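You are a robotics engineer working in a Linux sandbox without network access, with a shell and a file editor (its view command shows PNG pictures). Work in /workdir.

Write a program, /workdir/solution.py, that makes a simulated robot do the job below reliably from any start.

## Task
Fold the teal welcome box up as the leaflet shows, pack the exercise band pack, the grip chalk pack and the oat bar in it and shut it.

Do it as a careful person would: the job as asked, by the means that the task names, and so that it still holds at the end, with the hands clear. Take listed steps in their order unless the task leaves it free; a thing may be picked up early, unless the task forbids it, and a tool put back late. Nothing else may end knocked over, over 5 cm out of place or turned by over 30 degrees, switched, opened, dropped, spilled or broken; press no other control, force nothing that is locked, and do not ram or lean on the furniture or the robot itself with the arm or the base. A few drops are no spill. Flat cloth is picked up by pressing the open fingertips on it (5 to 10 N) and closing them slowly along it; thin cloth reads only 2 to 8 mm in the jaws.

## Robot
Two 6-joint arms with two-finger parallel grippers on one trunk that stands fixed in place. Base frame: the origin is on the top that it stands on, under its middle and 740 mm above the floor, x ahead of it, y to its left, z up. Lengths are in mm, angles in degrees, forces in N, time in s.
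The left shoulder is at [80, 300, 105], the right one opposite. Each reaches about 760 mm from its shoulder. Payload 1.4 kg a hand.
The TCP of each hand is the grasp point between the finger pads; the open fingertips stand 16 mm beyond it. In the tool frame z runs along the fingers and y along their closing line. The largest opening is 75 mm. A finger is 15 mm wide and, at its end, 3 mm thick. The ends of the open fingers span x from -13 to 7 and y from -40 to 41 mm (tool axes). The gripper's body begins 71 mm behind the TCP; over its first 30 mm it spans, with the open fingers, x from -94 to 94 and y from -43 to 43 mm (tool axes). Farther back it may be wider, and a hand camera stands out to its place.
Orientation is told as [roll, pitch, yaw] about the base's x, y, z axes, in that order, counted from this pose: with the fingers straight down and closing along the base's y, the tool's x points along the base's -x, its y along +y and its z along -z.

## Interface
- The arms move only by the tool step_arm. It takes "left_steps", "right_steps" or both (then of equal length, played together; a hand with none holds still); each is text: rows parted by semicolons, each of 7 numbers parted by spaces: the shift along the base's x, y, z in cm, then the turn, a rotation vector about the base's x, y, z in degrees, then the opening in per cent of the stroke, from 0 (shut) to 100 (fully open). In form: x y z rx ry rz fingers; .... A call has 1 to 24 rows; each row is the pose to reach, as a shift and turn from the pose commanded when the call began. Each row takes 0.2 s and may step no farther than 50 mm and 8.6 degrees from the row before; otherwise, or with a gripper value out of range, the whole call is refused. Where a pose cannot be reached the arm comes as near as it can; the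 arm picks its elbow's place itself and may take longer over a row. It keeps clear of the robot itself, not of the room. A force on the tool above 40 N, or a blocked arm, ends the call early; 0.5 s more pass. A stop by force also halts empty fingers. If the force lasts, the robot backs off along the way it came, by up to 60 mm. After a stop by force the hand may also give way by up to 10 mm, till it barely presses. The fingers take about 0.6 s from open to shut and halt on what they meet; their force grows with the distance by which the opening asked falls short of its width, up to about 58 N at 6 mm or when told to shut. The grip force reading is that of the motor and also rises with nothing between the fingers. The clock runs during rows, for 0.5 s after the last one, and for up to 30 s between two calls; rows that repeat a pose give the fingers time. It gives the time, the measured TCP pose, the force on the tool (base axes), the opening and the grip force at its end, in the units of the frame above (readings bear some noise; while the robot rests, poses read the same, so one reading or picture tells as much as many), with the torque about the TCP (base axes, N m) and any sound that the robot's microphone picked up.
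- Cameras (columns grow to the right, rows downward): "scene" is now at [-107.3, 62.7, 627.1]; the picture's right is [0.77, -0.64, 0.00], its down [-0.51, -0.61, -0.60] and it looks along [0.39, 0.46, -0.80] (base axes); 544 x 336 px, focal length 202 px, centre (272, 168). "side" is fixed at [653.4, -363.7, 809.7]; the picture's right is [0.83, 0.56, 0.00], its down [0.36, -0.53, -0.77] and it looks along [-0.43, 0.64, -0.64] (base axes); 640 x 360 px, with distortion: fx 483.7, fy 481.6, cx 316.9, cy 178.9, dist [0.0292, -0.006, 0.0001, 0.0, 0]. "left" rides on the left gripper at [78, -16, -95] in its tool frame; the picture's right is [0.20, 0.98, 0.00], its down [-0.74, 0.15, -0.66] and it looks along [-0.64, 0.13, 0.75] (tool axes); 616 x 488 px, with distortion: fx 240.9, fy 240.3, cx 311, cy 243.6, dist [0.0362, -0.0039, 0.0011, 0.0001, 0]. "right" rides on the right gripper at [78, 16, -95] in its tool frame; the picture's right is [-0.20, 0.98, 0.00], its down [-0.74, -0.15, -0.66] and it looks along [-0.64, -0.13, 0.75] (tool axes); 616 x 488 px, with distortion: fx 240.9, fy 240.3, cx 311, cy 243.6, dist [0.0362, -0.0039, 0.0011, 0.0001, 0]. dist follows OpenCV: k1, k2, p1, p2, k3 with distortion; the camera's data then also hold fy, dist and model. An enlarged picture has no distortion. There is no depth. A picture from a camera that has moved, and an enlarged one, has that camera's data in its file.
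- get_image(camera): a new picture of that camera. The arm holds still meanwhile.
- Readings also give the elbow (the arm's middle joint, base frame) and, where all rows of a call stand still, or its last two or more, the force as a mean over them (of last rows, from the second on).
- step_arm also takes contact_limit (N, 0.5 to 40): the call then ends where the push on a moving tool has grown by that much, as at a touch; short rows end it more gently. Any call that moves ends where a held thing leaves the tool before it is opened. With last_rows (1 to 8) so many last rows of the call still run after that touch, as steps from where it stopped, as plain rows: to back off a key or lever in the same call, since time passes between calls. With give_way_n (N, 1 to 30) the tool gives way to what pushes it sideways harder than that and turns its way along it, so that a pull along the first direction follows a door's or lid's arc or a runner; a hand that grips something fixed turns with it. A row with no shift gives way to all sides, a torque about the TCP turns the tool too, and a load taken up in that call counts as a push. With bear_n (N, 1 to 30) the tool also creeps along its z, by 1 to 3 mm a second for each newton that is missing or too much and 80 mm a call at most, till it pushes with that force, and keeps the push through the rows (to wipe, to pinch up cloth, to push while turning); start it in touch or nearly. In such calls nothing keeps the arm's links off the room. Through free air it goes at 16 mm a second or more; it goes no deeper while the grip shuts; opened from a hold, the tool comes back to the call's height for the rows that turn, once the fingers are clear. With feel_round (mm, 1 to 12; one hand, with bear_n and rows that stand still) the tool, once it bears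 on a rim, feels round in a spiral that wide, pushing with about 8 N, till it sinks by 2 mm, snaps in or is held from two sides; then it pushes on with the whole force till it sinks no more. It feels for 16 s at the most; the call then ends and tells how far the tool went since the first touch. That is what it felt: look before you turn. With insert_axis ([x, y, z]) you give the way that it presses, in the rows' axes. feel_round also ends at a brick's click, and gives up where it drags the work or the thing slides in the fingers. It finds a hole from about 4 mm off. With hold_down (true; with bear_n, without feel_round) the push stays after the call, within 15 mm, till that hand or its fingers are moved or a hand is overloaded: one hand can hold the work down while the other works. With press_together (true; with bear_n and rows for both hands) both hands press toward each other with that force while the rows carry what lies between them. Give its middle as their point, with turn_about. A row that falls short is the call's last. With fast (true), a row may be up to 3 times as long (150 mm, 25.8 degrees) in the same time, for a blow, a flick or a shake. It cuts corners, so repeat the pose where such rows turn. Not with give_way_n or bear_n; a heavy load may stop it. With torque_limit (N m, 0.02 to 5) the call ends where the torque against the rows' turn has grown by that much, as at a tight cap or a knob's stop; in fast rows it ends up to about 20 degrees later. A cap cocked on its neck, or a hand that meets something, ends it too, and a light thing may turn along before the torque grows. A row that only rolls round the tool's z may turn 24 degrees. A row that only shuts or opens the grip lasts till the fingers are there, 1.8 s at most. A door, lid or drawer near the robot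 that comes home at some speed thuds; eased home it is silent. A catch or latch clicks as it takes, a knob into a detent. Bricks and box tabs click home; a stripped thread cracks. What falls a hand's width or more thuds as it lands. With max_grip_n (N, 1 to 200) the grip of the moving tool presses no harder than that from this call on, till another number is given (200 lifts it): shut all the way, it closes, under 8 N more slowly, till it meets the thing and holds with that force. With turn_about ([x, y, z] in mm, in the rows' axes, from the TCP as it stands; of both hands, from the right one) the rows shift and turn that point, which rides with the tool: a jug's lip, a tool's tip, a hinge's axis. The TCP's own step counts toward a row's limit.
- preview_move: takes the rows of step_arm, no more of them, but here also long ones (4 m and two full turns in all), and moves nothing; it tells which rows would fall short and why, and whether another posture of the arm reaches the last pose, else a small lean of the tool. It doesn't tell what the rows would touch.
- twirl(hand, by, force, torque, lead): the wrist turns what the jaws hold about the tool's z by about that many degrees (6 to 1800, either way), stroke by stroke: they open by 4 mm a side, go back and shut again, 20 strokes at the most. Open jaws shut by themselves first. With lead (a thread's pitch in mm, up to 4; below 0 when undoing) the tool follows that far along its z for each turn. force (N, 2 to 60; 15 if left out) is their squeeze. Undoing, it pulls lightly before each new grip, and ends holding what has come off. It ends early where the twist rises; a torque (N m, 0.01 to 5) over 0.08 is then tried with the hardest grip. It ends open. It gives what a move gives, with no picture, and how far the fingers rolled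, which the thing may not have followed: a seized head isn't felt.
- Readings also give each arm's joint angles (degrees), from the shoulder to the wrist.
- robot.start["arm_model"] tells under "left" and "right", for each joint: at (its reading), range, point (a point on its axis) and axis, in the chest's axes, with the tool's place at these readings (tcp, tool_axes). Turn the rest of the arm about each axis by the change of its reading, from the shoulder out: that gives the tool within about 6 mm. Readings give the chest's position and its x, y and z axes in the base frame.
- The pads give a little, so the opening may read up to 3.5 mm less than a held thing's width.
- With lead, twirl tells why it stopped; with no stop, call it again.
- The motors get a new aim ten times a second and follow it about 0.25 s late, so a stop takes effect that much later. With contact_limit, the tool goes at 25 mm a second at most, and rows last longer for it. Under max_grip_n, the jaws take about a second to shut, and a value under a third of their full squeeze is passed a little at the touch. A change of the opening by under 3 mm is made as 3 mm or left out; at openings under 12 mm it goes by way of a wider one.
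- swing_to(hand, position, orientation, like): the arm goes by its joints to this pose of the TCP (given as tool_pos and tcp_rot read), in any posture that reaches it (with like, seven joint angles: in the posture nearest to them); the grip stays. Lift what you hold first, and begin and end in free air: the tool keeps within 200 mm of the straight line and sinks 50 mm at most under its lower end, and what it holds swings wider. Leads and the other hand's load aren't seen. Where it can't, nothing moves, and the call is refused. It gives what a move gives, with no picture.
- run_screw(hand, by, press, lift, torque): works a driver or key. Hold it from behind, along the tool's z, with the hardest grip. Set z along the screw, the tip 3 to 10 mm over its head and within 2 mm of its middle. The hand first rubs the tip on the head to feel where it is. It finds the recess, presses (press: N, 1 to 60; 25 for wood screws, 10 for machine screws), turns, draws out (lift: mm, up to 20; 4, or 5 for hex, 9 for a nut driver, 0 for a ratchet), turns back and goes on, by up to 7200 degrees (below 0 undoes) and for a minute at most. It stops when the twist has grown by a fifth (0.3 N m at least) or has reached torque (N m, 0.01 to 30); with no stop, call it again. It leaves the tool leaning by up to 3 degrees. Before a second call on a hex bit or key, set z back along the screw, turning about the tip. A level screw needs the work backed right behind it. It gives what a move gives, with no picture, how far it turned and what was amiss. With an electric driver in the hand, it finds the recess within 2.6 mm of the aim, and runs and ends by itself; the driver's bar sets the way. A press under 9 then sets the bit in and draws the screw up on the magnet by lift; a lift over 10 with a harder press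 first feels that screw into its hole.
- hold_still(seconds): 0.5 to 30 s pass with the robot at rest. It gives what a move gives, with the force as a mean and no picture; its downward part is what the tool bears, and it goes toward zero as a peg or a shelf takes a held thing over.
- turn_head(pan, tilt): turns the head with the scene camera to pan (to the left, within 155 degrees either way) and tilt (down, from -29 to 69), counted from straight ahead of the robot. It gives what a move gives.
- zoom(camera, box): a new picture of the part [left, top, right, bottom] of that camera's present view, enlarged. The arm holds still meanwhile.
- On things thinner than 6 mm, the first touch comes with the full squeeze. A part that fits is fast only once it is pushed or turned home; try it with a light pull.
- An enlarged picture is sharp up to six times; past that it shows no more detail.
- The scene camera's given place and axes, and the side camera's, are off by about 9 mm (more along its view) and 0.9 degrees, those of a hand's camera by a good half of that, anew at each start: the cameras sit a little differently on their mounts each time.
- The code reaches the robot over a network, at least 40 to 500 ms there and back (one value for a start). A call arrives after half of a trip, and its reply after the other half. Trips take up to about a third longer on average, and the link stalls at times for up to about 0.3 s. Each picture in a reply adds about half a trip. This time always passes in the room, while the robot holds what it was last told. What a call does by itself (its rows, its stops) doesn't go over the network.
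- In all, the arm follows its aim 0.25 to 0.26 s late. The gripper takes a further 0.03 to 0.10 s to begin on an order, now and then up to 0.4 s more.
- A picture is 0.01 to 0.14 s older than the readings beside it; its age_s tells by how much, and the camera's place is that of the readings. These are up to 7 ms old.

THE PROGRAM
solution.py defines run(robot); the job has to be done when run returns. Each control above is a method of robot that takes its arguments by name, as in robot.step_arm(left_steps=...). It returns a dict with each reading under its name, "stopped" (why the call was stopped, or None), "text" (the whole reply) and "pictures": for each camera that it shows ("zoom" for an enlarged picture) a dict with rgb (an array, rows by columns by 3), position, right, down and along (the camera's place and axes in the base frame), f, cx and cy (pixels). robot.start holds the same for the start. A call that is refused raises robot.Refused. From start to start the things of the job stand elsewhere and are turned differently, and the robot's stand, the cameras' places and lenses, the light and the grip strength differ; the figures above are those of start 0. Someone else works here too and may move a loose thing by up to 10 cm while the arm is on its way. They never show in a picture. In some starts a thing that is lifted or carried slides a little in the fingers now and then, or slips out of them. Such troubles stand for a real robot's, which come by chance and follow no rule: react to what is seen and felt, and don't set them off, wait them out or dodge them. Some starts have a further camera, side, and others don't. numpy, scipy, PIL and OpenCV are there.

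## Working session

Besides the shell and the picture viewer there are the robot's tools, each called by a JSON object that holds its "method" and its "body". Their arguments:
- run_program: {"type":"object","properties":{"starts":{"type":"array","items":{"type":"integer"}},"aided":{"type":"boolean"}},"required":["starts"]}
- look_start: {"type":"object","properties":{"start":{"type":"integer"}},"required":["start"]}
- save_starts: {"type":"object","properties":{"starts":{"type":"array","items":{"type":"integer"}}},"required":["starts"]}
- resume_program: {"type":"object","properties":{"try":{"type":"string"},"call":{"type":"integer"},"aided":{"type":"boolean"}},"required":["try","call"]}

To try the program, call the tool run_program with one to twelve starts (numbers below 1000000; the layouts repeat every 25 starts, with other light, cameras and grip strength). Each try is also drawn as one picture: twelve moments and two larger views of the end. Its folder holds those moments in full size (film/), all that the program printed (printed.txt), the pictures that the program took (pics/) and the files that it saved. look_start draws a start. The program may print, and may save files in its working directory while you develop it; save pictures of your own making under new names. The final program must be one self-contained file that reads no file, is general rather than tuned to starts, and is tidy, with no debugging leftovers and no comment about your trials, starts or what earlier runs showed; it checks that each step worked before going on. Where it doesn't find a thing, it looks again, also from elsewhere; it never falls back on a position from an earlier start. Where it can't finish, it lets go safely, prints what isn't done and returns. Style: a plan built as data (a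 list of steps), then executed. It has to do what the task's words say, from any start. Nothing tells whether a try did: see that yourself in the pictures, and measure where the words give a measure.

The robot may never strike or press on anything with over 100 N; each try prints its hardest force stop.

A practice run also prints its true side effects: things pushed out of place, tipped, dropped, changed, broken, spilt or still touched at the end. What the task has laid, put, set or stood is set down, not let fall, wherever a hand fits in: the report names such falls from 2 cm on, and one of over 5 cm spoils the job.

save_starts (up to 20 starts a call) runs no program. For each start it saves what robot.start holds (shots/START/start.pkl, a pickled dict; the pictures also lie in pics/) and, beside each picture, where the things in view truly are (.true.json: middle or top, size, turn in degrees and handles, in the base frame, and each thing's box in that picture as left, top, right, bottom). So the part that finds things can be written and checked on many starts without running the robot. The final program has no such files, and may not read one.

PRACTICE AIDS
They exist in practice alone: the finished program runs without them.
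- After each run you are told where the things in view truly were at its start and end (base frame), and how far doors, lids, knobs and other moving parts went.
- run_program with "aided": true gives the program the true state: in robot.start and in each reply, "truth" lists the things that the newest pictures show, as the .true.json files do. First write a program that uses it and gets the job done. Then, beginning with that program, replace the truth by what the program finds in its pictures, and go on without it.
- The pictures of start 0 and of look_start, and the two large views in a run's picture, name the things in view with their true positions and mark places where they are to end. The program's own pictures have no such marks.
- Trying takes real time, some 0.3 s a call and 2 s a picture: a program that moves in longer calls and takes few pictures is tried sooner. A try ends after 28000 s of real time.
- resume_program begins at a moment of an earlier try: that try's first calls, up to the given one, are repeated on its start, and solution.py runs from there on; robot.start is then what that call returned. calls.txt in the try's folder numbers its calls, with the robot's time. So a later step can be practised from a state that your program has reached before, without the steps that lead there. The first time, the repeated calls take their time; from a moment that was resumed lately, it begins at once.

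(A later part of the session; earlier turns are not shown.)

```bash
cd /workdir; cat src/a_geom.py src/b_arm.py
```

```text
from functools import lru_cache
from itertools import product

import cv2
import numpy as np
from scipy.optimize import least_squares
from scipy.spatial.transform import Rotation

HANDS = ("left", "right")
SIGN = {"left": 1, "right": -1}
EX, EY, EZ = np.eye(3)
DOWN = np.diag([-1.0, 1.0, -1.0])


class Trouble(Exception):
    """A step did not work."""


# ------------------------------------------------------------------ geometry

def vec(*a):
    return np.array(a, float)


def unit(v):
    v = np.asarray(v, float)
    return v / np.linalg.norm(v)


def rot(v):
    """Rotation matrix of a rotation vector in degrees."""
    return cv2.Rodrigues(np.radians(np.asarray(v, float)))[0]


def rotvec(R):
    return np.degrees(Rotation.from_matrix(R).as_rotvec())


def rot_z(a):
    return rot([0, 0, a])


def sind(a):
    return np.sin(np.radians(a))


def cosd(a):
    return np.cos(np.radians(a))


def heading(v):
    return np.degrees(np.arctan2(v[1], v[0]))


def wrap(a):
    return (a + 180) % 360 - 180


def frame(z, y):
    """Tool axes with the fingers along z, closing as nearly along y as can be."""
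    z, y = unit(z), np.asarray(y, float)
    y = unit(y - z * (y @ z))
    return np.column_stack([np.cross(y, z), y, z])


def pointing(azimuth, tilt, roll):
    """Tool axes: the fingers lean by tilt toward azimuth. At roll 0 they close in the plane of that lean,
    with the camera to the right of it."""
    return rot_z(azimuth) @ rot([0, -tilt, 0]) @ rot_z(90 + roll) @ DOWN


def project(cam, P):
    d = np.asarray(P, float) - cam["position"]
    z = np.maximum(d @ cam["along"], 1.0)
    x, y = d @ cam["right"] / z, d @ cam["down"] / z
    if cam.get("dist") is not None:
        k1, k2, p1, p2, _ = cam["dist"]
        r2 = np.minimum(x * x + y * y, 4.0)
        k = 1 + k1 * r2 + k2 * r2 * r2
        x, y = x * k + 2 * p1 * x * y + p2 * (r2 + 2 * x * x), y * k + p1 * (r2 + 2 * y * y) + 2 * p2 * x * y
    return np.stack([cam["cx"] + cam["f"] * x, cam["cy"] + cam.get("fy", cam["f"]) * y], -1)


def cam_axes(cam):
    return np.column_stack([cam["right"], cam["down"], cam["along"]])


def placed(cam, p, A):
    return dict(cam, position=p, right=A[:, 0], down=A[:, 1], along=A[:, 2])


def shifted(cam, x):
    """The camera moved by x[:3] and turned by x[3:6], in base axes."""
    return placed(cam, cam["position"] + x[:3], rot(x[3:6]) @ cam_axes(cam))


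def sample(img, uv):
    uv = uv.astype(np.float32) - 0.5
    return cv2.remap(img, uv[..., 0], uv[..., 1], cv2.INTER_LINEAR, borderValue=(np.nan,) * 3)


# ---------------------------------------------------------------------- arms

JOINTS = [0, 1, 3, 4, 5, 6]
TIP = 16.0
# Spread of an arm's unknown errors: camera mount, joint zeros, foot.
ARM_SPREAD = np.r_[[5] * 3, [0.4] * 3, 1, 1, 1, 2.5, 2.5, 2.5, 6, 4, 2.5, 0.4, 0.6, 0.3]
STIFFNESS = vec(80, 80, 80, 10, 10, 10)
SAG = vec(0, 0.05, 0.03, 0.26, 0.45, 0)      # degrees that a link yields to one N m
PLAY = vec(0.17, 0.04, 0.01, 0.07, 0.11, 0.1)
HAND_BALLS = np.array([[-3, 0, 4, 13], [-14, 0, -18, 22], [-20, 0, -45, 30], [-55, 0, -50, 30], [-43, 0, -115, 33], [-43, 0, -155, 34],
                       [90, 0, -111, 32], [45, 0, -118, 18], [10, 0, -120, 14], [-80, 0, -98, 20]]
                      + [[x, y, -73, 26] for x in (-12, -43, -74) for y in (-25, 25)], float)
POST_BALLS = np.array([[0, 0, 20, 50]] + [[-0.2 * z, 0, z, 28] for z in range(70, 500, 40)], float)


def room(a, b):
    """The least distance between two sets of balls."""
    return (np.linalg.norm(a[:, None, :3] - b[None, :, :3], axis=2) - a[:, None, 3] - b[None, :, 3]).min()


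class Arm:
    """One arm: its model, its measured errors and what it was last told."""

    def __init__(self, hand, start):
        m = start["arm_model"][hand]
        chest = np.round(np.array(start["chest position"]) / 5) * 5
        self.hand = hand
        self.at = np.array(m["at"])[JOINTS]
        self.lo, self.hi = (np.array(m["range"])[JOINTS] + [1.5, -1.5]).T
        self.points = np.array(m["point"])[JOINTS] + chest
        self.axes = np.array([unit(m["axis"][j]) for j in JOINTS])
        self.tcp = np.array(m["tcp"]) + chest
        self.tool = frame(m["tool_axes"][2], m["tool_axes"][1])
        cam = start["pictures"][hand]
        self.lens = {k: v for k, v in cam.items() if k != "rgb"}
        self.mount = self.tool.T @ (cam["position"] - self.tcp), self.tool.T @ cam_axes(cam)
        self.err = np.zeros(len(ARM_SPREAD))
        self.q = self.at.copy()          # joints as read
        self.aim = self.at.copy()        # joints as wanted
        self.told = self.at.copy()       # joints as commanded
        self.way = np.zeros(6)           # the way each joint last moved, -1 to 1
        self.lag = np.ones((2, 6))       # friction lag as a share of the usual one, for each way
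        self.grip = 100.0
        self.push = np.zeros(3)          # the force that the fingertips are to exert

    def chain(self, q):
        """Tool pose, joint points and joint axes of the faultless arm."""
        R, t, P, A = np.eye(3), np.zeros(3), [], []
        for point, axis, a in zip(self.points, self.axes, np.radians(q - self.at)):
            P.append(R @ point + t)
            A.append(R @ axis)
            R = R @ cv2.Rodrigues(axis * a)[0]
            t = P[-1] - R @ point
        return R @ self.tcp + t, R @ self.tool, np.array(P), np.array(A)

    def load(self, q):
        """Rough gravity torques at the joints."""
        pitch = q[1] + q[2] + q[3]
        elbow = 5.0 * sind(q[1] + q[2] - 13) + sind(pitch)
        return vec(0, elbow + 8.5 * sind(q[1]), elbow, sind(pitch) * (0.8 + sind(q[4])), -0.7 * cosd(pitch) * cosd(q[4]), 0)

    def pose(self, q=None, err=None, way=None):
        """Where the tool truly is at these joint readings."""
        q, e = self.q if q is None else q, self.err if err is None else err
        load = self.load(q)
        true = q + e[6:12] + SAG * (load - [0, 7, 5, 0, 0, 0])
        true[3] += 0.15 * np.tanh(8 * load[3])
        if way is not None:
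            true -= PLAY * way
        p, R = self.chain(true)[:2]
        B = rot(e[15:18])
        return B @ (p - self.points[0]) + self.points[0] + e[12:15], B @ R

    def tip(self, q=None):
        """The point between the fingertips, and the tool's axes."""
        p, R = self.pose(q)
        return p + R[:, 2] * TIP, R

    def camera(self, q=None, err=None, way=None):
        e = self.err if err is None else err
        p, R = self.pose(q, e, way)
        return p + R @ (self.mount[0] + e[:3]), R @ rot(e[3:6]) @ self.mount[1]

    def solve(self, p, R, q=None, turn_weight=150.0):
        """Joint readings that bring the fingertips to a pose, and by how much they miss it."""
        q = np.array(self.aim if q is None else q)
        w = np.r_[1, 1, 1, [turn_weight] * 3]
        for _ in range(40):
            at, A = self.tip(q)
            miss = np.r_[p - at, cv2.Rodrigues(R @ A.T)[0].ravel()] * w
            if np.abs(miss).max() < 0.05:
                break
            t, A, points, axes = self.chain(q)
            jac = np.vstack([np.cross(axes, t + A[:, 2] * TIP - points).T, axes.T]) * w[:, None]
            slope = jac.T @ miss
            jac[:, ((q <= self.lo) & (slope < 0)) | ((q >= self.hi) & (slope > 0))] = 0
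            step = np.degrees(np.linalg.solve(jac.T @ jac + 10 * np.eye(6), jac.T @ miss))
            if np.abs(step).max() < 0.003:
                break
            q = np.clip(q + step * min(1, 20 / np.abs(step).max()), self.lo, self.hi)
        return q, np.linalg.norm(miss)

    def reach(self, p, R):
        """Like solve, but from a natural posture instead of the present one."""
        yaw = heading(p - 190 * R[:, 2] - self.points[0])
        q = vec(yaw * self.axes[0][2], 10, 100, 60, 90, 0)
        roll = wrap(heading(rot_z(-yaw) @ R[:, 1]) - 90) * self.axes[5][2]
        q[5] = np.clip(roll, -110, 110)
        return self.solve(np.asarray(p, float), R, q)

    def spheres(self, q):
        """Balls (x, y, z, radius) that roughly fill the hand, and those that fill the arm up to the forearm."""
        p, R, P, A = self.chain(q)
        hand = [[*(p + R @ ball[:3]), ball[3]] for ball in HAND_BALLS]
        hand += [[*P[3], 38], [*(P[4] + A[4] * 20 * np.sign(A[4] @ (P[4] - P[5]))), 38]]
        limbs = [[*(P[0] * [1, 1, 0] + [0, 0, 45]), 42]]
        limbs += [[*(P[1] + (P[2] - P[1]) * t), 37] for t in np.linspace(0, 1, 7)]
        limbs += [[*(P[2] + (P[3] - P[2]) * t), 35] for t in (0.2, 0.4, 0.6, 0.8)]
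        return np.array(hand), np.array(limbs)

    def friction(self, q):
        """The usual lag of each joint behind its command."""
        shoulder, elbow = np.abs(self.load(q)[1:3])
        return vec(0.5, 0.45 + 0.1 * shoulder, 0.6 + 0.1 * elbow, 0.92, 0.95, 0.97)

    def command(self, q, way, push):
        """The joints to command so that the arm stands at q and its fingertips exert push."""
        p, R, points, axes = self.chain(q)
        torque = np.cross(axes, p + R[:, 2] * TIP - points) @ push / 1000
        return q + np.degrees(torque / STIFFNESS) + way * self.friction(q) * np.where(way > 0, self.lag[1], self.lag[0])

    def give(self):
        """The matrix of how far the fingertips yield to one newton."""
        p, R, points, axes = self.chain(self.aim)
        levers = np.cross(axes, p + R[:, 2] * TIP - points)
        return levers.T @ (levers / STIFFNESS[:, None]) / 1000

    def learn(self, moved):
        """Refine the friction lag from where a free move came to rest."""
        lag = (self.told - self.q) * self.way / self.friction(self.q)
        for j in np.nonzero((np.abs(moved) > 1.5) & (np.abs(self.way) > 0.99) & (np.abs(lag - 1) < 0.9))[0]:
            k = int(self.way[j] > 0)
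            gap = lag[j] - self.lag[k, j]
            self.lag[k, j] += 0.3 * gap
            self.lag[1 - k, j] += 0.1 * gap

    def line(self, poses, step=25.0, turn=6.0):
        """Rows (joints, opening, push) along straight lines through poses (p, R[, opening[, push]])."""
        q, grip, push, rows = self.aim, self.grip, self.push, []
        p, R = self.tip(q)
        for goal in poses:
            grip = goal[2] if len(goal) > 2 and goal[2] is not None else grip
            before, push = push, np.array(goal[3] if len(goal) > 3 else (0, 0, 0), float)
            dp, dr = goal[0] - p, rotvec(goal[1] @ R.T)
            n = int(max(np.linalg.norm(dp) / step, np.linalg.norm(dr) / turn) * 0.999) + 1
            for k in range(1, n + 1):
                q, miss = self.solve(p + dp * k / n, rot(dr * k / n) @ R, q, 40.0)
                if miss > 12:
                    raise Trouble(f"the {self.hand} arm does not reach {np.round(goal[0])}")
                rows.append((q, grip, before + (push - before) * k / n))
            p, R = goal[:2]
        return rows

    def arc(self, goal, grip=None, start=None):
        """Rows that turn all joints evenly to the goal's joints."""
        start = self.aim if start is None else start
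        ends = [self.chain(start + (goal - start) * k / 6)[:2] for k in range(7)]
        n = max(max(np.linalg.norm(b[0] - a[0]) / 36, np.linalg.norm(rotvec(b[1] @ a[1].T)) / 6.5)
                for a, b in zip(ends, ends[1:]))
        n = int(6 * n) + 1
        return [(start + (goal - start) * k / n, self.grip if grip is None else grip, np.zeros(3)) for k in range(1, n + 1)]


class Body:
    """The robot: plays joint rows on both arms and keeps the newest readings."""

    def __init__(self, robot):
        self.robot = robot
        self.arms = {h: Arm(h, robot.start) for h in HANDS}
        self.reply = robot.start
        self.heard = ""

    def note(self, reply):
        self.reply = reply
        self.heard += reply["text"].lower()
        for h, arm in self.arms.items():
            arm.q = np.array(reply[h + "_joint angles"])[JOINTS]
        return reply

    def gap(self, hand):
        return self.reply[hand + "_finger_gap"]

    def clearance(self, hand, q, other=None):
        """Room between an arm at joints q and the rest of the robot."""
        mate = self.arms["right" if hand == "left" else "left"]
        own, limbs = self.arms[hand].spheres(q)
        rest = np.vstack([*mate.spheres(mate.aim if other is None else other), POST_BALLS])
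        return min(room(own, limbs[:7]), room(np.vstack([own, limbs]), rest))

    def play(self, free=False, **rows):
        """Play rows, each joint led by its friction lag, and let the joints settle. With free, nothing is being touched."""
        options = {k: rows.pop(k) for k in list(rows) if k not in HANDS}
        n = max(len(r) for r in rows.values())
        last = {h: (self.arms[h].aim, self.arms[h].told, self.arms[h].way) for h in rows}
        began = {h: self.arms[h].aim for h in rows}
        plan = []
        for k in range(n):
            goal, parts = {}, 1
            for h, r in rows.items():
                arm, (q0, told0, way) = self.arms[h], last[h][:3]
                q, grip, push = r[min(k, len(r) - 1)]
                way = np.clip(way + (q - q0) / 0.12, -1, 1)
                goal[h] = (q, arm.command(q, way, push), way, grip, push)
                (p0, R0), (p1, R1) = arm.chain(told0)[:2], arm.chain(goal[h][1])[:2]
                parts = max(parts, int(max(np.linalg.norm(p1 - p0) / 47, np.linalg.norm(rotvec(R1 @ R0.T)) / 8.3)) + 1)
            for i in range(1, parts + 1):
                plan.append({h: (*(a + (b - a) * i / parts for a, b in zip(last[h][:2], goal[h][:2])), *goal[h][2:])
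                             for h in rows})
            last = goal
        plan += plan[-1:] * (3 if free else 2)
        for k in range(0, len(plan), 24):
            part, text = plan[k:k + 24], {}
            for h in rows:
                arm = self.arms[h]
                p0, R0 = arm.chain(arm.told)[:2]
                poses = [(*arm.chain(row[h][1])[:2], row[h][3]) for row in part]
                text[h + "_steps"] = "; ".join(
                    " ".join(f"{v:.3f}" for v in (*(p - p0) / 10, *rotvec(R @ R0.T), np.clip(g, 0, 100))) for p, R, g in poses)
            reply = self.note(self.robot.step_arm(**text, **options))
            stopped = reply["stopped"] or ("out of reach" if "out of reach" in reply["text"] else None)
            for h in rows:
                arm = self.arms[h]
                arm.aim, arm.told, arm.way, arm.grip, arm.push = part[-1][h]
                if stopped:
                    arm.aim, arm.told, arm.way, arm.push = arm.q.copy(), arm.q.copy(), np.zeros(6), np.zeros(3)
            if reply["stopped"]:
                self.regain([h for h in HANDS if h not in rows])
            if stopped:
                return stopped
        if free:
            for h in rows:
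                self.arms[h].learn(self.arms[h].aim - began[h])
        return None

    def regain(self, hands):
        """A stop sets the command of an idle hand, too, to where it is: give it back its push."""
        for h in hands:
            arm = self.arms[h]
            arm.told, arm.way = arm.q.copy(), np.zeros(6)
            push, arm.push = arm.push, np.zeros(3)
            if np.linalg.norm(push) > 0.5:
                self.play(**{h: [(arm.aim, arm.grip, push * part) for part in (0.4, 0.7, 1)]})

    def anchor(self, hand):
        """Command a free hand to where it is, so that no error of the relative steps is carried along."""
        arm = self.arms[hand]
        q = arm.q.copy()
        try:
            self.note(self.robot.swing_to(hand=hand, position=list(self.reply[hand + "_tool_pos"]),
                                          orientation=list(self.reply[hand + "_tcp_rot"]), like=list(self.reply[hand + "_joint angles"])))
        except self.robot.Refused:
            return
        arm.aim, arm.told, arm.way = q, q.copy(), np.zeros(6)

    def trim(self, *hands, within=1.2):
        """Nudge free hands that came to rest off their aim."""
        for _ in range(3):
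            rows = {}
            for h in hands:
                arm = self.arms[h]
                off = arm.aim - arm.q
                if np.linalg.norm(arm.tip(arm.aim)[0] - arm.tip()[0]) > within or np.abs(off).max() > 1.0:
                    for j in np.nonzero((off * arm.way > 0.08) & (np.abs(arm.way) > 0.99))[0]:
                        k = int(arm.way[j] > 0)
                        arm.lag[k, j] = min(2.0, arm.lag[k, j] + abs(off[j]) / arm.friction(arm.q)[j])
                    arm.way = np.where(np.abs(off) > 0.08, np.sign(off), 0.5 * arm.way)
                    rows[h] = [(arm.aim, arm.grip, arm.push)]
            if not rows:
                return
            self.play(**rows)
```

```bash
cd /workdir; cat src/c_vis.py
```

```text
# ----------------------------------------------------------------- the blank
# Box axes: origin under the middle of the floor, x toward the lid, z up.

EAR = [(57.5, 85), (57.5, 130.5), (61, 134.2), (94, 134.2), (108.5, 109.5), (109.5, 85)]
FRONT_EAR = [(-x, y) for x, y in EAR]
WING = [(114.5, 77.2), (117, 87), (123, 96), (132, 105), (143, 114), (160, 125), (193, 125), (210, 77.2)]
NOTCH = [(-101, 0), (-102.5, 5.5), (-106, 9.3), (-111.5, 11)]
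TUCK_END = [(216, 72), (250, 72), (259, 69.6), (265.6, 63), (268, 54), (268, 0)]
HALF_OUTLINE = [
    NOTCH + [(-111.5, 85)] + FRONT_EAR[:0:-1],
    [(-55.5, 136), (-55.5, 146.3), (-51.5, 146.3), (-48.5, 208), (-39, 208)], [(-18, 208), (18, 208)],
    [(39, 208), (48.5, 208), (51.5, 146.3), (55.5, 146.3), (55.5, 136)],
    EAR[1:], WING[1:] + [(216, 77.2)] + TUCK_END,
    [(-17, 79), (-17, 83.6), (-39.5, 83.6), (-39.5, 79), (-17, 79)],
    [(17, 79), (39.5, 79), (39.5, 83.6), (17, 83.6), (17, 79)]]


def box_panels():
    """Each panel's parent, a point on its crease, the crease's axis, and its outline in the flat blank."""
    def both(half):
        return half + [(x, -y) for x, y in half[::-1] if y]

    panels = {"floor": (None, (0, 0), EY, both([(-54, 88.3), (54, 88.3)])),
              "front": ("floor", (-54, 0), EY, both(NOTCH + [(-111.5, 85), (-54, 85)])),
              "back": ("floor", (54, 0), -EY, both([(54, 85), (112.2, 85)])),
              "lid": ("back", (112.2, 0), -EY, both([(112.2, 77.2), (216, 77.2)])),
              "tuck": ("lid", (216, 0), -EY, both(TUCK_END))}
    for h, s in SIGN.items():
        for name, parent, outline in (
                ("front ear", "front", FRONT_EAR), ("back ear", "back", EAR), ("wing", "lid", WING),
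                ("wall", "floor", [(-55.5, 88.3), (-55.5, 146.3), (55.5, 146.3), (55.5, 88.3)]),
                ("top", h + " wall", [(-51.5, 146.3), (-51.5, 153.1), (51.5, 153.1), (51.5, 146.3)]),
                ("inner", h + " top", [(-51.5, 153.1), (-48.5, 208), (48.5, 208), (51.5, 153.1)])):
            panels[f"{h} {name}"] = (parent, (0, s * outline[0][1]), s * EX, [(x, s * y) for x, y in outline])
    return panels


PANELS = box_panels()


def panel_pose(name, folds):
    """The turn and shift that take a panel from the flat blank to where it is with creases bent by folds."""
    parent, point, axis, _ = PANELS[name]
    if parent is None:
        return np.eye(3), np.zeros(3)
    (A, t), R, pivot = panel_pose(parent, folds), rot(axis * folds.get(name, 0)), vec(*point, 1.5)
    return A @ R, A @ (pivot - R @ pivot) + t


def on_panel(name, folds, *P):
    R, t = panel_pose(name, folds)
    return R @ vec(*P) + t


def flat_outline():
    """Points along the cut edges of the flat blank, with their outward normals."""
    points, normals = [], []
    for line in HALF_OUTLINE:
        for a, b in zip(np.array(line, float), np.array(line[1:], float)):
            n, t = max(1, round(np.linalg.norm(b - a) / 5)), unit(b - a)
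            for k in range(n):
                for s in (1, -1):
                    points.append([*((a + (b - a) * (k + 0.5) / n) * [1, s]), 3])
                    normals.append([-t[1], t[0] * s, 0])
    return np.array(points), np.array(normals)


FLAT_POINTS, FLAT_NORMALS = flat_outline()


def panel_rims():
    """Each panel's mask, and points round both its faces with their outward normals and whether the edge is cut."""
    masks, rims = {}, {}
    for name, (_, _, _, outline) in PANELS.items():
        outline = np.array(outline, float)
        masks[name] = cv2.fillPoly(np.zeros((1200, 1200), np.uint8), [np.round(outline * 2 + 600).astype(np.int32)], 1)
        turning = np.sign(cv2.contourArea(outline.astype(np.float32), True))
        rim = []
        for a, b in zip(outline, np.roll(outline, -1, 0)):
            n, t = max(1, round(np.linalg.norm(b - a) / 5)), unit(b - a) * turning
            rim += [[*(a + (b - a) * (k + 0.5) / n), z, t[1], -t[0], 0] for k in range(n) for z in (0, 3)]
        rims[name] = np.array(rim)
    return masks, rims


MASKS, RIMS = panel_rims()
OUTSIDE = {name: cv2.distanceTransform(1 - mask, cv2.DIST_L2, 5) / 2 for name, mask in MASKS.items()}


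@lru_cache
def hand_points(hand, gap):
    """Points on a hand's surface, in tool axes from the fingertips. A finger is a triangle with its straight edge at +x."""
    def block(*spans):
        return np.stack(np.meshgrid(*[np.linspace(a, b, int((b - a) / 12) + 2) for a, b in spans]), -1).reshape(-1, 3)

    fingers = []
    for z in (0, 5, 10, 16, 22, 29, 36, 44, 52, 60, 68, 78):
        wide, thick = np.interp(z, (0, 8, 52, 68), (5, 13, 60, 93)), np.interp(z, (0, 20, 30, 65), (2.5, 5.5, 9, 27))
        fingers += [(x, s * (gap / 2 + y), -z) for s in (1, -1) for y in (0, thick) for x in np.linspace(-wide, 7, int(wide / 12) + 2)]
    motor = [(31 * cosd(a) - 43, 31 * sind(a), -z) for a in range(0, 360, 24) for z in range(110, 215, 13)]
    side = -18 * SIGN[hand]
    stalk = [(x, side * x / 85 + y, x / 12 - z) for x in range(-10, 80, 10) for y in (-6, 6) for z in (132, 143)]
    return np.vstack([fingers, block((-93, 7), (-45, 45), (-103, -79)), block((-92, -70), (-17, 17), (-127, -110)), motor,
                      stalk, block((74, 106), (side - 15, side + 15), (-143, -111))])


def card_room(points, folds):
    """The least distance from points in box axes to the card."""
    least = np.inf
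    for name in PANELS:
        R, t = panel_pose(name, folds)
        P = (points - t) @ R
        inside = np.clip(P[:, :2], -299, 299)
        u, v = (inside * 2 + 600.5).astype(int).T
        least = min(least, np.hypot(OUTSIDE[name][v, u] + np.abs(P[:, :2] - inside).max(1), P[:, 2] - 1.5).min() - 1.5)
    return least


def first_card(origin, points, poses):
    """For rays through points: how far along each the first card lies (1 at the point), and whether it shows a face."""
    near, face = np.full(len(points), np.inf), np.zeros(len(points), bool)
    for name, (R, t) in poses.items():
        o, d = (origin - t) @ R, (points - origin) @ R
        for z in (0, 3):
            s = (z - o[2]) / np.where(np.abs(d[:, 2]) < 1e-6, 1e-6, d[:, 2])
            u, v = np.clip((o[:2] + s[:, None] * d[:, :2]) * 2 + 600.5, 0, 1199).astype(int).T
            hit = (MASKS[name][v, u] > 0) & (s > 0) & (s < near)
            near[hit], face[hit] = s[hit], (o[2] > 1.5) == (z == 3)
    return near, face


def rim_points(folds, chosen=None):
    """The rim points of the folded box and their normals and tangents, all or only the chosen."""
    parts = []
    for name, rim in RIMS.items():
        R, t = panel_pose(name, folds)
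        parts.append(np.hstack([rim[:, :3] @ R.T + t, rim[:, 3:] @ R.T, np.cross(EZ, rim[:, 3:]) @ R.T]))
    parts = np.vstack(parts)
    return np.split(parts if chosen is None else parts[chosen], 3, axis=1)


RIM_PANEL = np.array([name for name, rim in RIMS.items() for _ in rim])


def seen_rims(cam, folds, balls):
    """Which rim points show as an edge of the teal, with no ball of the arms before them."""
    poses, origin = {name: panel_pose(name, folds) for name in PANELS}, cam["position"]
    P, N, T = rim_points(folds)
    rays = (P - origin) / np.linalg.norm(P - origin, axis=1)[:, None]
    out = np.cross(rays, T)
    slant = (out * N).sum(1)
    out *= (np.sign(slant) / np.linalg.norm(out, axis=1))[:, None]
    near, face = first_card(origin, P - N * 1.0, poses)
    seen = face & (np.abs(near - 1) < 0.002) & first_card(origin, P - out * 3, poses)[1]
    for step in (0.9, 1.8):
        seen &= ~first_card(origin, P + out * step, poses)[1]
    for *middle, radius in balls:
        d = vec(*middle) - origin
        along = rays @ d
        seen &= (d @ d - along ** 2 > (radius + 4) ** 2) | (along > np.linalg.norm(P - origin, axis=1) + radius)
    return np.nonzero(seen)[0]


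def teal_maps(rgb):
    """How teal each pixel is, whether it counts as card, and its brightness."""
    r, g, b = cv2.split(cv2.GaussianBlur(rgb.astype(np.float32), (0, 0), 0.7))
    total, teal = r + g + b + 12, (g + b) / 2 - r
    card = (2 * teal / total > 0.27) & ((b - g) / total < 0.2) & ((g - b) / total < 0.13)
    return teal, card.astype(np.float32), total / 3


def find_edges(maps, cam, P, N, T, span):
    """For outline points P with normals N and tangents T, the nearest place across the outline where the card ends."""
    teal, card, light = maps
    uv = project(cam, P)
    t = project(cam, P + T * 0.5) - uv
    n = np.column_stack([t[:, 1], -t[:, 0]])
    n /= np.linalg.norm(n, axis=1)[:, None] + 1e-9
    n *= np.sign(((project(cam, P + N * 0.5) - uv) * n).sum(1))[:, None]
    d = P - cam["position"]
    ok = (d @ cam["along"] > 0.45 * np.linalg.norm(d, axis=1)) & (uv > 2).all(1) & (uv < vec(*teal.shape[::-1]) - 2).all(1)
    s = np.arange(-span - 3, span + 3.1, 0.5)
    grid = np.where(ok[:, None, None], uv[:, None] + n[:, None] * s[None, :, None], 0)
    T, C, L = sample(teal, grid), sample(card, grid) > 0.5, sample(light, grid)
    hit = np.zeros(C.shape, bool)
    hit[:, 6:-7] = C[:, 6:-7] & ~C[:, 7:-6] & C[:, 2:-11] & ~C[:, 10:-3]
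    nearest = np.where(hit, np.abs(s), 1e3).argmin(1)
    ok &= hit.any(1)
    off = np.zeros(len(P))
    for i in np.nonzero(ok)[0]:
        j = nearest[i]
        a = T[i, j - 6:j + 8]
        half = (a[:4].mean() + a[-4:].min()) / 2
        k = np.argmax(a < half)
        hidden = a[-4:].min() > -3 and L[i, j + 6] < 0.8 * L[i, j - 5]
        if np.isnan(a).any() or hidden or k == 0:
            ok[i] = False
        else:
            off[i] = s[j - 7 + k] + 0.5 * (a[k - 1] - half) / (a[k - 1] - a[k])
    return ok, uv + n * off[:, None], n


def fit_outline(cam, place, spread, spans):
    """Fit a picture to the flat blank. place(x) gives the camera in box axes for parameters x.

    Returns x, its information matrix, and the count of outline points that agree."""
    maps, x, spread = teal_maps(cam["rgb"]), np.zeros(len(spread)), np.asarray(spread, float)
    for span in spans:
        ok, found, n = find_edges(maps, place(x), FLAT_POINTS, FLAT_NORMALS, np.cross(EZ, FLAT_NORMALS), span)

        def miss(x):
            return ((project(place(x), FLAT_POINTS[ok]) - found[ok]) * n[ok]).sum(1)

        scale = max(0.5, span / 5)
        for _ in range(4):
            r = miss(x)
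            jac = np.column_stack([(miss(x + d) - r) / 0.01 for d in np.eye(len(x)) * 0.01])
            w = 1 / (1 + (r / scale) ** 2) / scale ** 2 / (4 if span > 6 else 1)
            info = jac.T @ (jac * w[:, None])
            x = x - np.linalg.solve(info + np.diag(spread ** -2), jac.T @ (w * r) + x / spread ** 2)
    return x, info, int((np.abs(miss(x)) < 1).sum())


def fit_box(cam, box, folds, spread, balls, spans):
    """Fit the box's place and the angles of the creases named in spread to a picture.

    Returns the place, the angles, their standard errors, and for each panel the rim points that agree and that should show."""
    maps, names = teal_maps(cam["rgb"]), list(spread)[1:]
    spread = np.r_[spread["box"], [spread[n] for n in names]]
    x = np.zeros(len(spread))

    def state(x):
        return in_box(cam, box + x[:3]), {**folds, **{n: folds.get(n, 0) + v for n, v in zip(names, x[3:])}}

    for span in spans:
        view, bent = state(x)
        R = rot_z(-box[2] - x[2])
        seen = seen_rims(view, bent, np.column_stack([(balls[:, :3] - [*(box + x[:3])[:2], 0]) @ R.T, balls[:, 3]]))
        ok, found, n = find_edges(maps, view, *rim_points(bent, seen), span)

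        def miss(x):
            view, bent = state(x)
            return ((project(view, rim_points(bent, seen[ok])[0]) - found[ok]) * n[ok]).sum(1)

        scale = max(0.7, span / 5)
        jac = np.column_stack([(miss(x + d) - miss(x)) / 0.01 for d in np.eye(len(x)) * 0.01])
        for _ in range(4):
            r = miss(x)
            w = 1 / (1 + (r / scale) ** 2) / scale ** 2 / 4
            info = jac.T @ (jac * w[:, None]) + np.diag(spread ** -2.0)
            x = x - np.linalg.solve(info, jac.T @ (w * r) + x / spread ** 2)
    agree = RIM_PANEL[seen[ok][np.abs(miss(x)) < 1.5]]
    errors = dict(zip(["x", "y", "yaw"] + names, np.sqrt(np.diag(np.linalg.inv(info)))))
    return box + x[:3], state(x)[1], errors, {name: ((agree == name).sum(), (RIM_PANEL[seen] == name).sum()) for name in PANELS}


def in_box(cam, box):
    """The camera in the axes of a box that stands at (x, y, yaw)."""
    R = rot_z(-box[2])
    return placed(cam, R @ (cam["position"] - [box[0], box[1], 0]), R @ cam_axes(cam))


def search_blank(cam):
    """Rough (x, y, yaw) of the flat blank: the turn and shift that best cover the teal on the table."""
    cell, x0, y0, n = 4.0, -200.0, -400.0, (190, 290)
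    X, Y = np.meshgrid(x0 + cell * np.arange(n[0]), y0 + cell * np.arange(n[1]), indexing="ij")
    uv = project(cam, np.dstack([X, Y, X * 0 + 3]))
    teal, card, light = (np.nan_to_num(sample(m, uv)) for m in teal_maps(cam["rgb"]))
    evidence = (card - (teal < -0.12 * light)).astype(np.float32)
    half = np.array([p for line in HALF_OUTLINE[:6] for p in line], float)
    shape = np.vstack([half, half[::-1] * [1, -1]])
    best, r = (0, None), 76
    padded = np.pad(evidence, r)
    for yaw in range(-180, 180, 3):
        model = np.zeros((2 * r + 1, 2 * r + 1), np.float32)
        cv2.fillPoly(model, [np.round((shape @ rot_z(yaw)[:2, :2].T)[:, ::-1] / cell + r).astype(np.int32)], 1)
        score = cv2.matchTemplate(padded, 2 * model - cv2.dilate(model, np.ones((9, 9))), cv2.TM_CCORR) / model.sum()
        i, j = np.unravel_index(score.argmax(), score.shape)
        if score[i, j] > best[0]:
            best = (score[i, j], vec(x0 + cell * i, y0 + cell * j, yaw))
    return best[1] if best[0] > 0.45 else None


def find_tip(cam, p, R, side):
    """The pixel of the apex of one open finger, seen against something lighter."""
    red = cv2.GaussianBlur(cam["rgb"][..., 0].astype(np.float32), (0, 0), 0.6)
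    origin = project(cam, p + R @ [0, 39 * side, TIP])
    d = unit(origin - project(cam, p + R @ [0, 40 * side, -4])) * cam["f"] / 135
    across = vec(-d[1], d[0])
    A, B = np.meshgrid(np.arange(-26, 22, 0.1), np.arange(-22, 22, 0.1), indexing="ij")
    patch = np.nan_to_num(sample(red, origin + A[..., None] * d + B[..., None] * across))
    back, finger = np.median(patch[200:]), np.percentile(patch[:60], 8)
    dark = cv2.morphologyEx((patch < (finger + back) / 2).astype(np.uint8), cv2.MORPH_OPEN, np.ones((9, 9)))
    labels = cv2.connectedComponents(dark)[1]
    root = labels[:5][labels[:5] > 0]
    if not len(root) or back < 1.4 * finger:
        return None
    blob = labels == np.bincount(root).argmax()
    i = np.nonzero(blob.any(1))[0].max()
    if not 70 < i < 440 or blob[i - 20].sum() > 100:
        return None
    return origin + A[i, 0] * d + (B[0, 0] + 0.1 * np.nonzero(blob[i - 20:i - 5])[1].mean()) * across
```

```bash
cd /workdir; cat src/d_cal.py src/e_act.py
```

```text
# --------------------------------------------------------------- calibration

EDGE = 335
APEX = vec(4.5, 39, 16.8)
HEAD_SPREAD = vec(7, 7, 11, 0.6, 0.6, 0.6)
# How far back, up and outward a hand may go at the ends of a swing.
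LIFTS = [(0, 30, 0), (0, 60, 0), (0, 0, 60), (50, 30, 0), (0, 100, 0), (0, 60, 60), (70, 30, 70), (0, 100, 100), (0, 150, 0), (0, 150, 100)]
SPANS = (45, 35, 25, 16, 10, 6, 4, 3, 3)


class Eyes(Body):
    """The cameras, and the errors of cameras and arms as measured on the flat blank."""

    def __init__(self, robot):
        super().__init__(robot)
        self.head_err = np.zeros(6)
        self.head = {k: v for k, v in robot.start["pictures"]["scene"].items() if k != "rgb"}
        self.head_size = vec(*robot.start["pictures"]["scene"]["rgb"].shape[1::-1])
        self.places = []      # (x, y, yaw) of the blank, each time it lay somewhere new
        self.views = []
        self.tips = []
        self.box = None
        self.folds = {}       # the angle of each crease
        self.shown = {}       # for each panel, the rim points that agreed in the newest picture and that should have

    def head_camera(self, given, err=None):
        e, A = self.head_err if err is None else err, cam_axes(given)
        return given["position"] + A @ e[:3], A @ rot(e[3:])

    def face(self, point):
        """Turn the head toward a point and return its whole picture."""
        d = point - vec(-120, 0, 620)
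        self.note(self.robot.turn_head(pan=float(heading(d)), tilt=float(min(68, heading([np.hypot(*d[:2]), -d[2]])))))
        given = self.robot.get_image(camera="scene")["pictures"]["scene"]
        self.head = {k: v for k, v in given.items() if k != "rgb"}
        return placed(given, *self.head_camera(given))

    def close_up(self, point, half):
        """An enlarged head picture that reaches about half to each side of a point."""
        cam = placed(self.head, *self.head_camera(self.head))
        size = self.head_size * min(0.5, half * cam["f"] / ((point - cam["position"]) @ cam["along"]) / self.head_size[0])
        middle = np.clip(project(cam, point), size, self.head_size - size)
        given = self.robot.zoom(camera="scene", box=[int(v) for v in (*(middle - size), *(middle + size))])["pictures"]["zoom"]
        return dict(placed(given, *self.head_camera(given)), given={k: v for k, v in given.items() if k != "rgb"})

    def hand_view(self, hand, box=None):
        arm = self.arms[hand]
        if box is None:
            given = self.robot.get_image(camera=hand)["pictures"][hand]
        else:
            given = self.robot.zoom(camera=hand, box=box)["pictures"]["zoom"]
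        return placed(given, *arm.camera(way=arm.way))

    def see_tips(self, hand):
        """Measure where the open fingertips stand in the hand's own camera."""
        arm, lens = self.arms[hand], self.arms[hand].lens
        cam = placed(self.hand_view(hand, [int(lens["cx"] + d) if i % 2 == 0 else int(lens["cy"] + d)
                                           for i, d in enumerate((-125, -110, 125, 88))]), *arm.mount)
        found = [find_tip(cam, np.zeros(3), np.eye(3), side) for side in (1, -1)]
        if found[0] is None or found[1] is None or abs(np.linalg.norm(found[0] - found[1]) / cam["f"] - 0.575) > 0.08:
            return False
        del cam["rgb"]
        self.tips.append((hand, cam, np.array(found)))
        return True

    def add_view(self, source, cam, spread=(10, 10, 10, 3, 3, 3)):
        """Measure a camera's place against the flat blank and keep it for adjust."""
        start = in_box(cam, self.box)
        x, info, agree = fit_outline(cam, lambda x: shifted(start, x), spread, SPANS)
        if agree < 70:
            return False
        found = shifted(start, x)
        floor = np.diag(vec(0.5, 0.5, 0.5, 0.12, 0.12, 0.12) ** 2) * (0.05 if source == "scene" else 1)
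        weight = np.linalg.cholesky(np.linalg.inv(np.linalg.inv(info + 1e-3 * np.eye(6)) + floor)).T
        state = cam["given"] if source == "scene" else (self.arms[source].q, self.arms[source].way)
        self.views.append((source, state, len(self.places) - 1, found["position"], cam_axes(found), weight))
        return True

    def adjust(self):
        """Find the errors of head and arms, and the blank's places, that best explain all views."""
        n = len(ARM_SPREAD)
        spread = np.r_[HEAD_SPREAD, ARM_SPREAD, ARM_SPREAD]
        known = {}

        def split(x):
            e = x[:len(spread)] * spread
            return {"scene": e[:6], "left": e[6:6 + n], "right": e[6 + n:]}, x[len(spread):].reshape(-1, 3)

        def miss(x):
            errs, places = split(x)
            out = [x[:len(spread)]]
            for i, (source, state, k, p, A, weight) in enumerate(self.views):
                key = (i, errs[source].tobytes(), places[k].tobytes())
                if key not in known:
                    at, axes = (self.head_camera(state, errs[source]) if source == "scene"
                                else self.arms[source].camera(state[0], errs[source], state[1]))
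                    R = rot_z(-places[k][2])
                    turn = np.degrees(cv2.Rodrigues(R @ axes @ A.T)[0].ravel())
                    known[key] = weight @ np.r_[R @ (at - [*places[k][:2], 0]) - p, turn]
                out.append(known[key])
            for hand, cam, found in self.tips:
                e, (p, A) = errs[hand], self.arms[hand].mount
                seen = project(placed(cam, p + e[:3], rot(e[3:6]) @ A), [APEX, APEX * [1, -1, 1]])
                out.append(((seen - found) * 135 / cam["f"] / 0.3).ravel())
            return np.concatenate(out)

        x = np.r_[np.r_[self.head_err, self.arms["left"].err, self.arms["right"].err] / spread, np.ravel(self.places)]
        x = least_squares(miss, x, max_nfev=4).x
        fit = least_squares(miss, x, loss="soft_l1", f_scale=3, max_nfev=8)
        errs, places = split(fit.x)
        self.head_err, self.places, self.box = errs["scene"], list(places), places[-1].copy()
        for h in HANDS:
            self.arms[h].err = errs[h]
        return fit

    def to_base(self, *P):
        """A point given in box axes."""
        return rot_z(self.box[2]) @ vec(*P).ravel() + [self.box[0], self.box[1], 0]

    def find_blank(self, near):
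        """Find the flat blank with the head camera and take it as lying in a new place."""
        for point in (near, vec(200, 150, 0), vec(200, -50, 0), vec(150, 350, 0)):
            box = search_blank(self.face(point))
            if box is None:
                continue
            self.box = box
            self.places.append(box)
            if self.add_view("scene", self.close_up(self.to_base(50, 0, 0), 330)):
                self.adjust()
                return
            self.places.pop()
        raise Trouble("the flat box is not to be seen")

    def observe(self, spread=None, place=(8, 8, 3), at=(30, 0, 25), half=270):
        """Measure the box's place, and the creases named in spread, with the head camera."""
        balls = np.vstack([part for arm in self.arms.values() for part in arm.spheres(arm.q)])
        cam = self.close_up(self.to_base(*at), half)
        self.box, self.folds, errors, self.shown = fit_box(cam, self.box, self.folds, {"box": place, **(spread or {})}, balls, SPANS[2:])
        seen(self, spread, errors)
        return errors

    def survey(self, hand, count):
        """Look at the flat blank from a number of well spread postures of one arm."""
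        arm, rng = self.arms[hand], np.random.default_rng(SIGN[hand] + 2)
        outline = FLAT_POINTS @ rot_z(self.box[2]).T + [*self.box[:2], 0]
        good = []
        for _ in range(400):
            p = self.to_base(*rng.uniform([-90, -110, 55], [90, 110, 150]))
            lean = [rng.uniform(-35, 35), rng.uniform(-55, 20), 0]
            R = rot_z(heading(p - arm.points[0])) @ rot(lean) @ rot_z(rng.uniform(-95, 95)) @ DOWN
            cam = placed(arm.lens, p + R @ arm.mount[0], R @ arm.mount[1])
            u, v = project(cam, outline).T
            if ((u > 0) & (u < 2 * cam["cx"]) & (v > 0) & (v < cam["cy"] + 15)).sum() < 110 or cam["position"][2] < 110:
                continue
            q, miss = arm.reach(p + R[:, 2] * TIP, R)
            if miss < 0.5 and np.minimum(q - arm.lo, arm.hi - q).min() > 3 and self.clearance(hand, q) > 45:
                good.append(q)
            if len(good) >= 60:
                break
        chosen = [good[0]]
        while len(chosen) < count:
            chosen.append(max(good, key=lambda q: min(np.linalg.norm((q - c) * [1.5, 1.5, 1, 1.5, 1.5, 0.7]) for c in chosen)))
        while chosen:
            q = chosen.pop(int(np.argmin([np.abs(c - arm.aim).max() for c in chosen])))
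            self.swing(hand, q)
            self.add_view(hand, self.hand_view(hand))
            if len(chosen) == count - 2:
                self.adjust()
        self.adjust()

    def limb_room(self, hand, q, box):
        """Room between a wrist and forearm at joints q and a box that stands at (x, y, yaw)."""
        own, limbs = self.arms[hand].spheres(q)
        return card_room((np.vstack([own[-2:], limbs[-4:]])[:, :3] - [*box[:2], 0]) @ rot_z(box[2]), self.folds) - 36

    def box_room(self, hand, q, grip):
        """Room between an arm at joints q and the box or the table."""
        p, R = self.arms[hand].tip(q)
        points = hand_points(hand, 0.75 * grip) @ R.T + p
        least = np.where(points[:, 0] < EDGE + 5, points[:, 2], 99).min()
        if self.box is None:
            return least
        return min(least, card_room((points - [*self.box[:2], 0]) @ rot_z(self.box[2]), self.folds), self.limb_room(hand, q, self.box))

    def swing(self, hand, q, grip=None):
        """Go to joints q by the joints, arching the way as far as it takes to stay clear of the box and the robot."""
        arm, ways = self.arms[hand], []
        grip = arm.grip if grip is None else grip
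        ends = [(arm.tip(joints)[0], self.box_room(hand, joints, g) - 2) for joints, g in ((arm.aim, arm.grip), (q, grip))]
        tight = min(15, *(self.clearance(hand, joints) - 1 for joints in (q, arm.aim)))

        def spare(joints, g):
            wanted = min(25, *(max(free, min(12, free + np.linalg.norm(arm.tip(joints)[0] - p) / 4)) for p, free in ends))
            return min(self.box_room(hand, joints, g) - wanted, self.clearance(hand, joints) - tight)

        def routes():
            drawn = [np.r_[joints[0], 5, 100, 72, 90, joints[5]] for joints in (arm.aim, q)]
            tucked = (q + arm.aim) / 2
            tucked[1:5] = 25, 72, 80, 90
            lifts = [vec(-back, out * SIGN[hand], up) for back, up, out in LIFTS]
            raised = [[arm.solve(p + lift, R, joints, 40.0)[0] for joints in (arm.aim, q) for p, R in [arm.tip(joints)]] for lift in lifts]
            yield [arm.aim, q]
            for via, (first, last) in product(([], [tucked], drawn), raised):
                yield [arm.aim, first, *via, last, q]
            rng = np.random.default_rng(0)
            for _ in range(250):
                via = np.clip((q + arm.aim) / 2 + rng.normal(0, [25, 20, 25, 25, 20, 30]), arm.lo, arm.hi)
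                if spare(via, max(grip, arm.grip)) > 0:
                    yield [arm.aim, raised[rng.integers(len(lifts))][0], via, raised[rng.integers(len(lifts))][1], q]

        for stations in routes():
            way = [row[0] for a, b in zip(stations, stations[1:]) for row in arm.arc(b, None, a)]
            rows = [(joints, arm.grip if k < len(way) // 2 else grip, np.zeros(3)) for k, joints in enumerate(way)]
            least = np.inf
            for k, (a, b) in enumerate(zip([arm.aim] + way, way)):
                wide = max(row[1] for row in rows[max(0, k - 3):k + 1])
                least = min(least, spare((a + b) / 2, wide), spare(b, wide))
                if ways and least < max(w[0] for w in ways):
                    break
            ways.append((least, rows))
            if least >= 0:
                break
        least, rows = max(ways, key=lambda way: way[0])
        if least < 0: print('  tight swing', hand, least, [e[1] for e in ends], tight)
        if least < -10:
            raise Trouble(f"the {hand} arm finds no free way")
        return self.play(free=True, **{hand: rows})


# ------------------------------------------------------------------- motions

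BRINK = vec(300, 36, -90)      # the blank with one side over the table's edge
PLACE = vec(272, 0, 0)


def press_spots():
    """Points of the flat blank that lie well inside its outline."""
    whole = cv2.morphologyEx(np.max(list(MASKS.values()), 0), cv2.MORPH_CLOSE, np.ones((15, 15)))
    inside = cv2.distanceTransform(whole, cv2.DIST_L2, 5) / 2
    return [vec(x, y) for x in range(-80, 250, 20) for y in range(-180, 181, 20) if inside[2 * y + 600, 2 * x + 600] > 22]


PRESS_SPOTS = press_spots()


def mirrored(A, side):
    """Tool axes as given, or for side -1 their mirror image."""
    return vec(1, side, 1)[:, None] * A * vec(1, side, 1)


class Hands(Eyes):
    """The basic motions."""

    side = 1

    def go(self, hand, p, R, grip=None):
        q, miss = self.arms[hand].reach(p, R)
        if miss > 8:
            raise Trouble(f"the {hand} arm does not reach {np.round(p)}")
        self.swing(hand, q, grip)

    def keyed(self, P, A, gap=None, push=(0, 0, 0)):
        """A pose for line, from a key in box axes. While side is -1, keys stand for their mirror image."""
        mirror, B = vec(1, self.side, 1), rot_z(self.box[2])
        return self.to_base(P * mirror), B @ mirrored(A, self.side), None if gap is None else gap / 0.75, B @ (push * mirror)

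    def felt(self, hand):
        """Where the fingertips are, in the axes of keyed."""
        return rot_z(-self.box[2]) @ (self.arms[hand].tip()[0] - [*self.box[:2], 0]) * [1, self.side, 1]

    def move(self, hand, *keys, step=20, **options):
        """Go along straight lines through keys: fingertips, axes and, if given, gap and push."""
        return self.play(**{hand: self.arms[hand].line([self.keyed(*key) for key in keys], step)}, **options)

    def go_to(self, hand, *key):
        self.go(hand, *self.keyed(*key)[:3])

    def park(self, *hands):
        for h in hands:
            self.go(h, vec(230, 335 * SIGN[h], 70), mirrored(pointing(-90, 0, 0), SIGN[h]))
            if np.abs(self.arms[h].q - self.arms[h].aim).max() > 1.2:
                print('ANCHOR',h,self.arms[h].q - self.arms[h].aim)
                self.anchor(h)

    def use(self, hand):
        """Take keys as meant for the left hand, and mirror them for the right."""
        self.side = SIGN[hand]

    def shove(self, goal):
        """Press the flat blank with both hands and slide it to goal (x, y, yaw), if two good spots to press are found."""
        def spot(point, t, z=0):
            x, y, yaw = self.box + (goal - self.box) * t
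            return rot_z(yaw) @ vec(*point, 0) + [x, y, z]

        def fits(hand, point):
            ways = [spot(point, t) for t in np.linspace(0, 1, 5)]
            return all(125 < x < 302 and np.hypot(x - 60, y - 300 * SIGN[hand]) > 200 and -130 < y * SIGN[hand] < 400 for x, y, _ in ways)

        pairs = [(a, b) for a, b in product(*([p for p in PRESS_SPOTS if fits(h, p)] for h in HANDS))
                 if min((spot(a, t) - spot(b, t))[1] for t in (0, 1)) > 130 and np.linalg.norm(a - b) > 170]
        if not pairs:
            return False
        points = dict(zip(HANDS, max(pairs, key=lambda pair: np.linalg.norm(pair[0] - pair[1]))))
        n = int(max(np.linalg.norm(spot(p, 1) - spot(p, 0)) for p in points.values()) / 14) + 1
        axes = {h: mirrored(pointing(-90, 14, 0), SIGN[h]) for h in HANDS}
        for h in HANDS:
            self.go(h, spot(points[h], 0, 35), axes[h], 0)
        self.play(**{h: self.arms[h].line([(spot(p, 0, 10), axes[h]), (spot(p, 0, 1), axes[h], 0, -6 * EZ)], 8) for h, p in points.items()})
        for k in range(0, n, 4):
            rows = {}
            for h, p in points.items():
                z, ts = self.arms[h].tip()[0][2], np.arange(k + 1, min(k + 4, n) + 1) / n
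                rows[h] = self.arms[h].line([(spot(p, t, z), axes[h], 0, 4 * unit(spot(p, t) - spot(p, t - 0.01)) - 7 * EZ) for t in ts])
            if self.play(**rows):
                break
        self.play(**{h: self.arms[h].line([(p, axes[h]), (p + EZ * 50, axes[h])]) for h in HANDS for p in [self.arms[h].tip()[0]]})
        return True

    def lay_out(self, goal, within):
        """Slide the flat blank to goal (x, y, yaw)."""
        near = vec(170, 200, 0) if self.box is None else self.to_base(0, 0, 0) * [0.7, 1, 0]
        for _ in range(12):
            self.find_blank(near)
            way = goal - self.box
            way[2] = wrap(way[2])
            print(self.box, self.robot.angles()[:40])
            if (np.abs(way) < within).all():
                return
            if not any(self.shove(self.box + way * part) for part in (1.1, 1, 0.8, 0.6, 0.4, 0.2)):
                break
            self.park(*HANDS)
            near = vec(200, self.box[1] / 2, 0)
        raise Trouble("the flat box does not slide into place")
```

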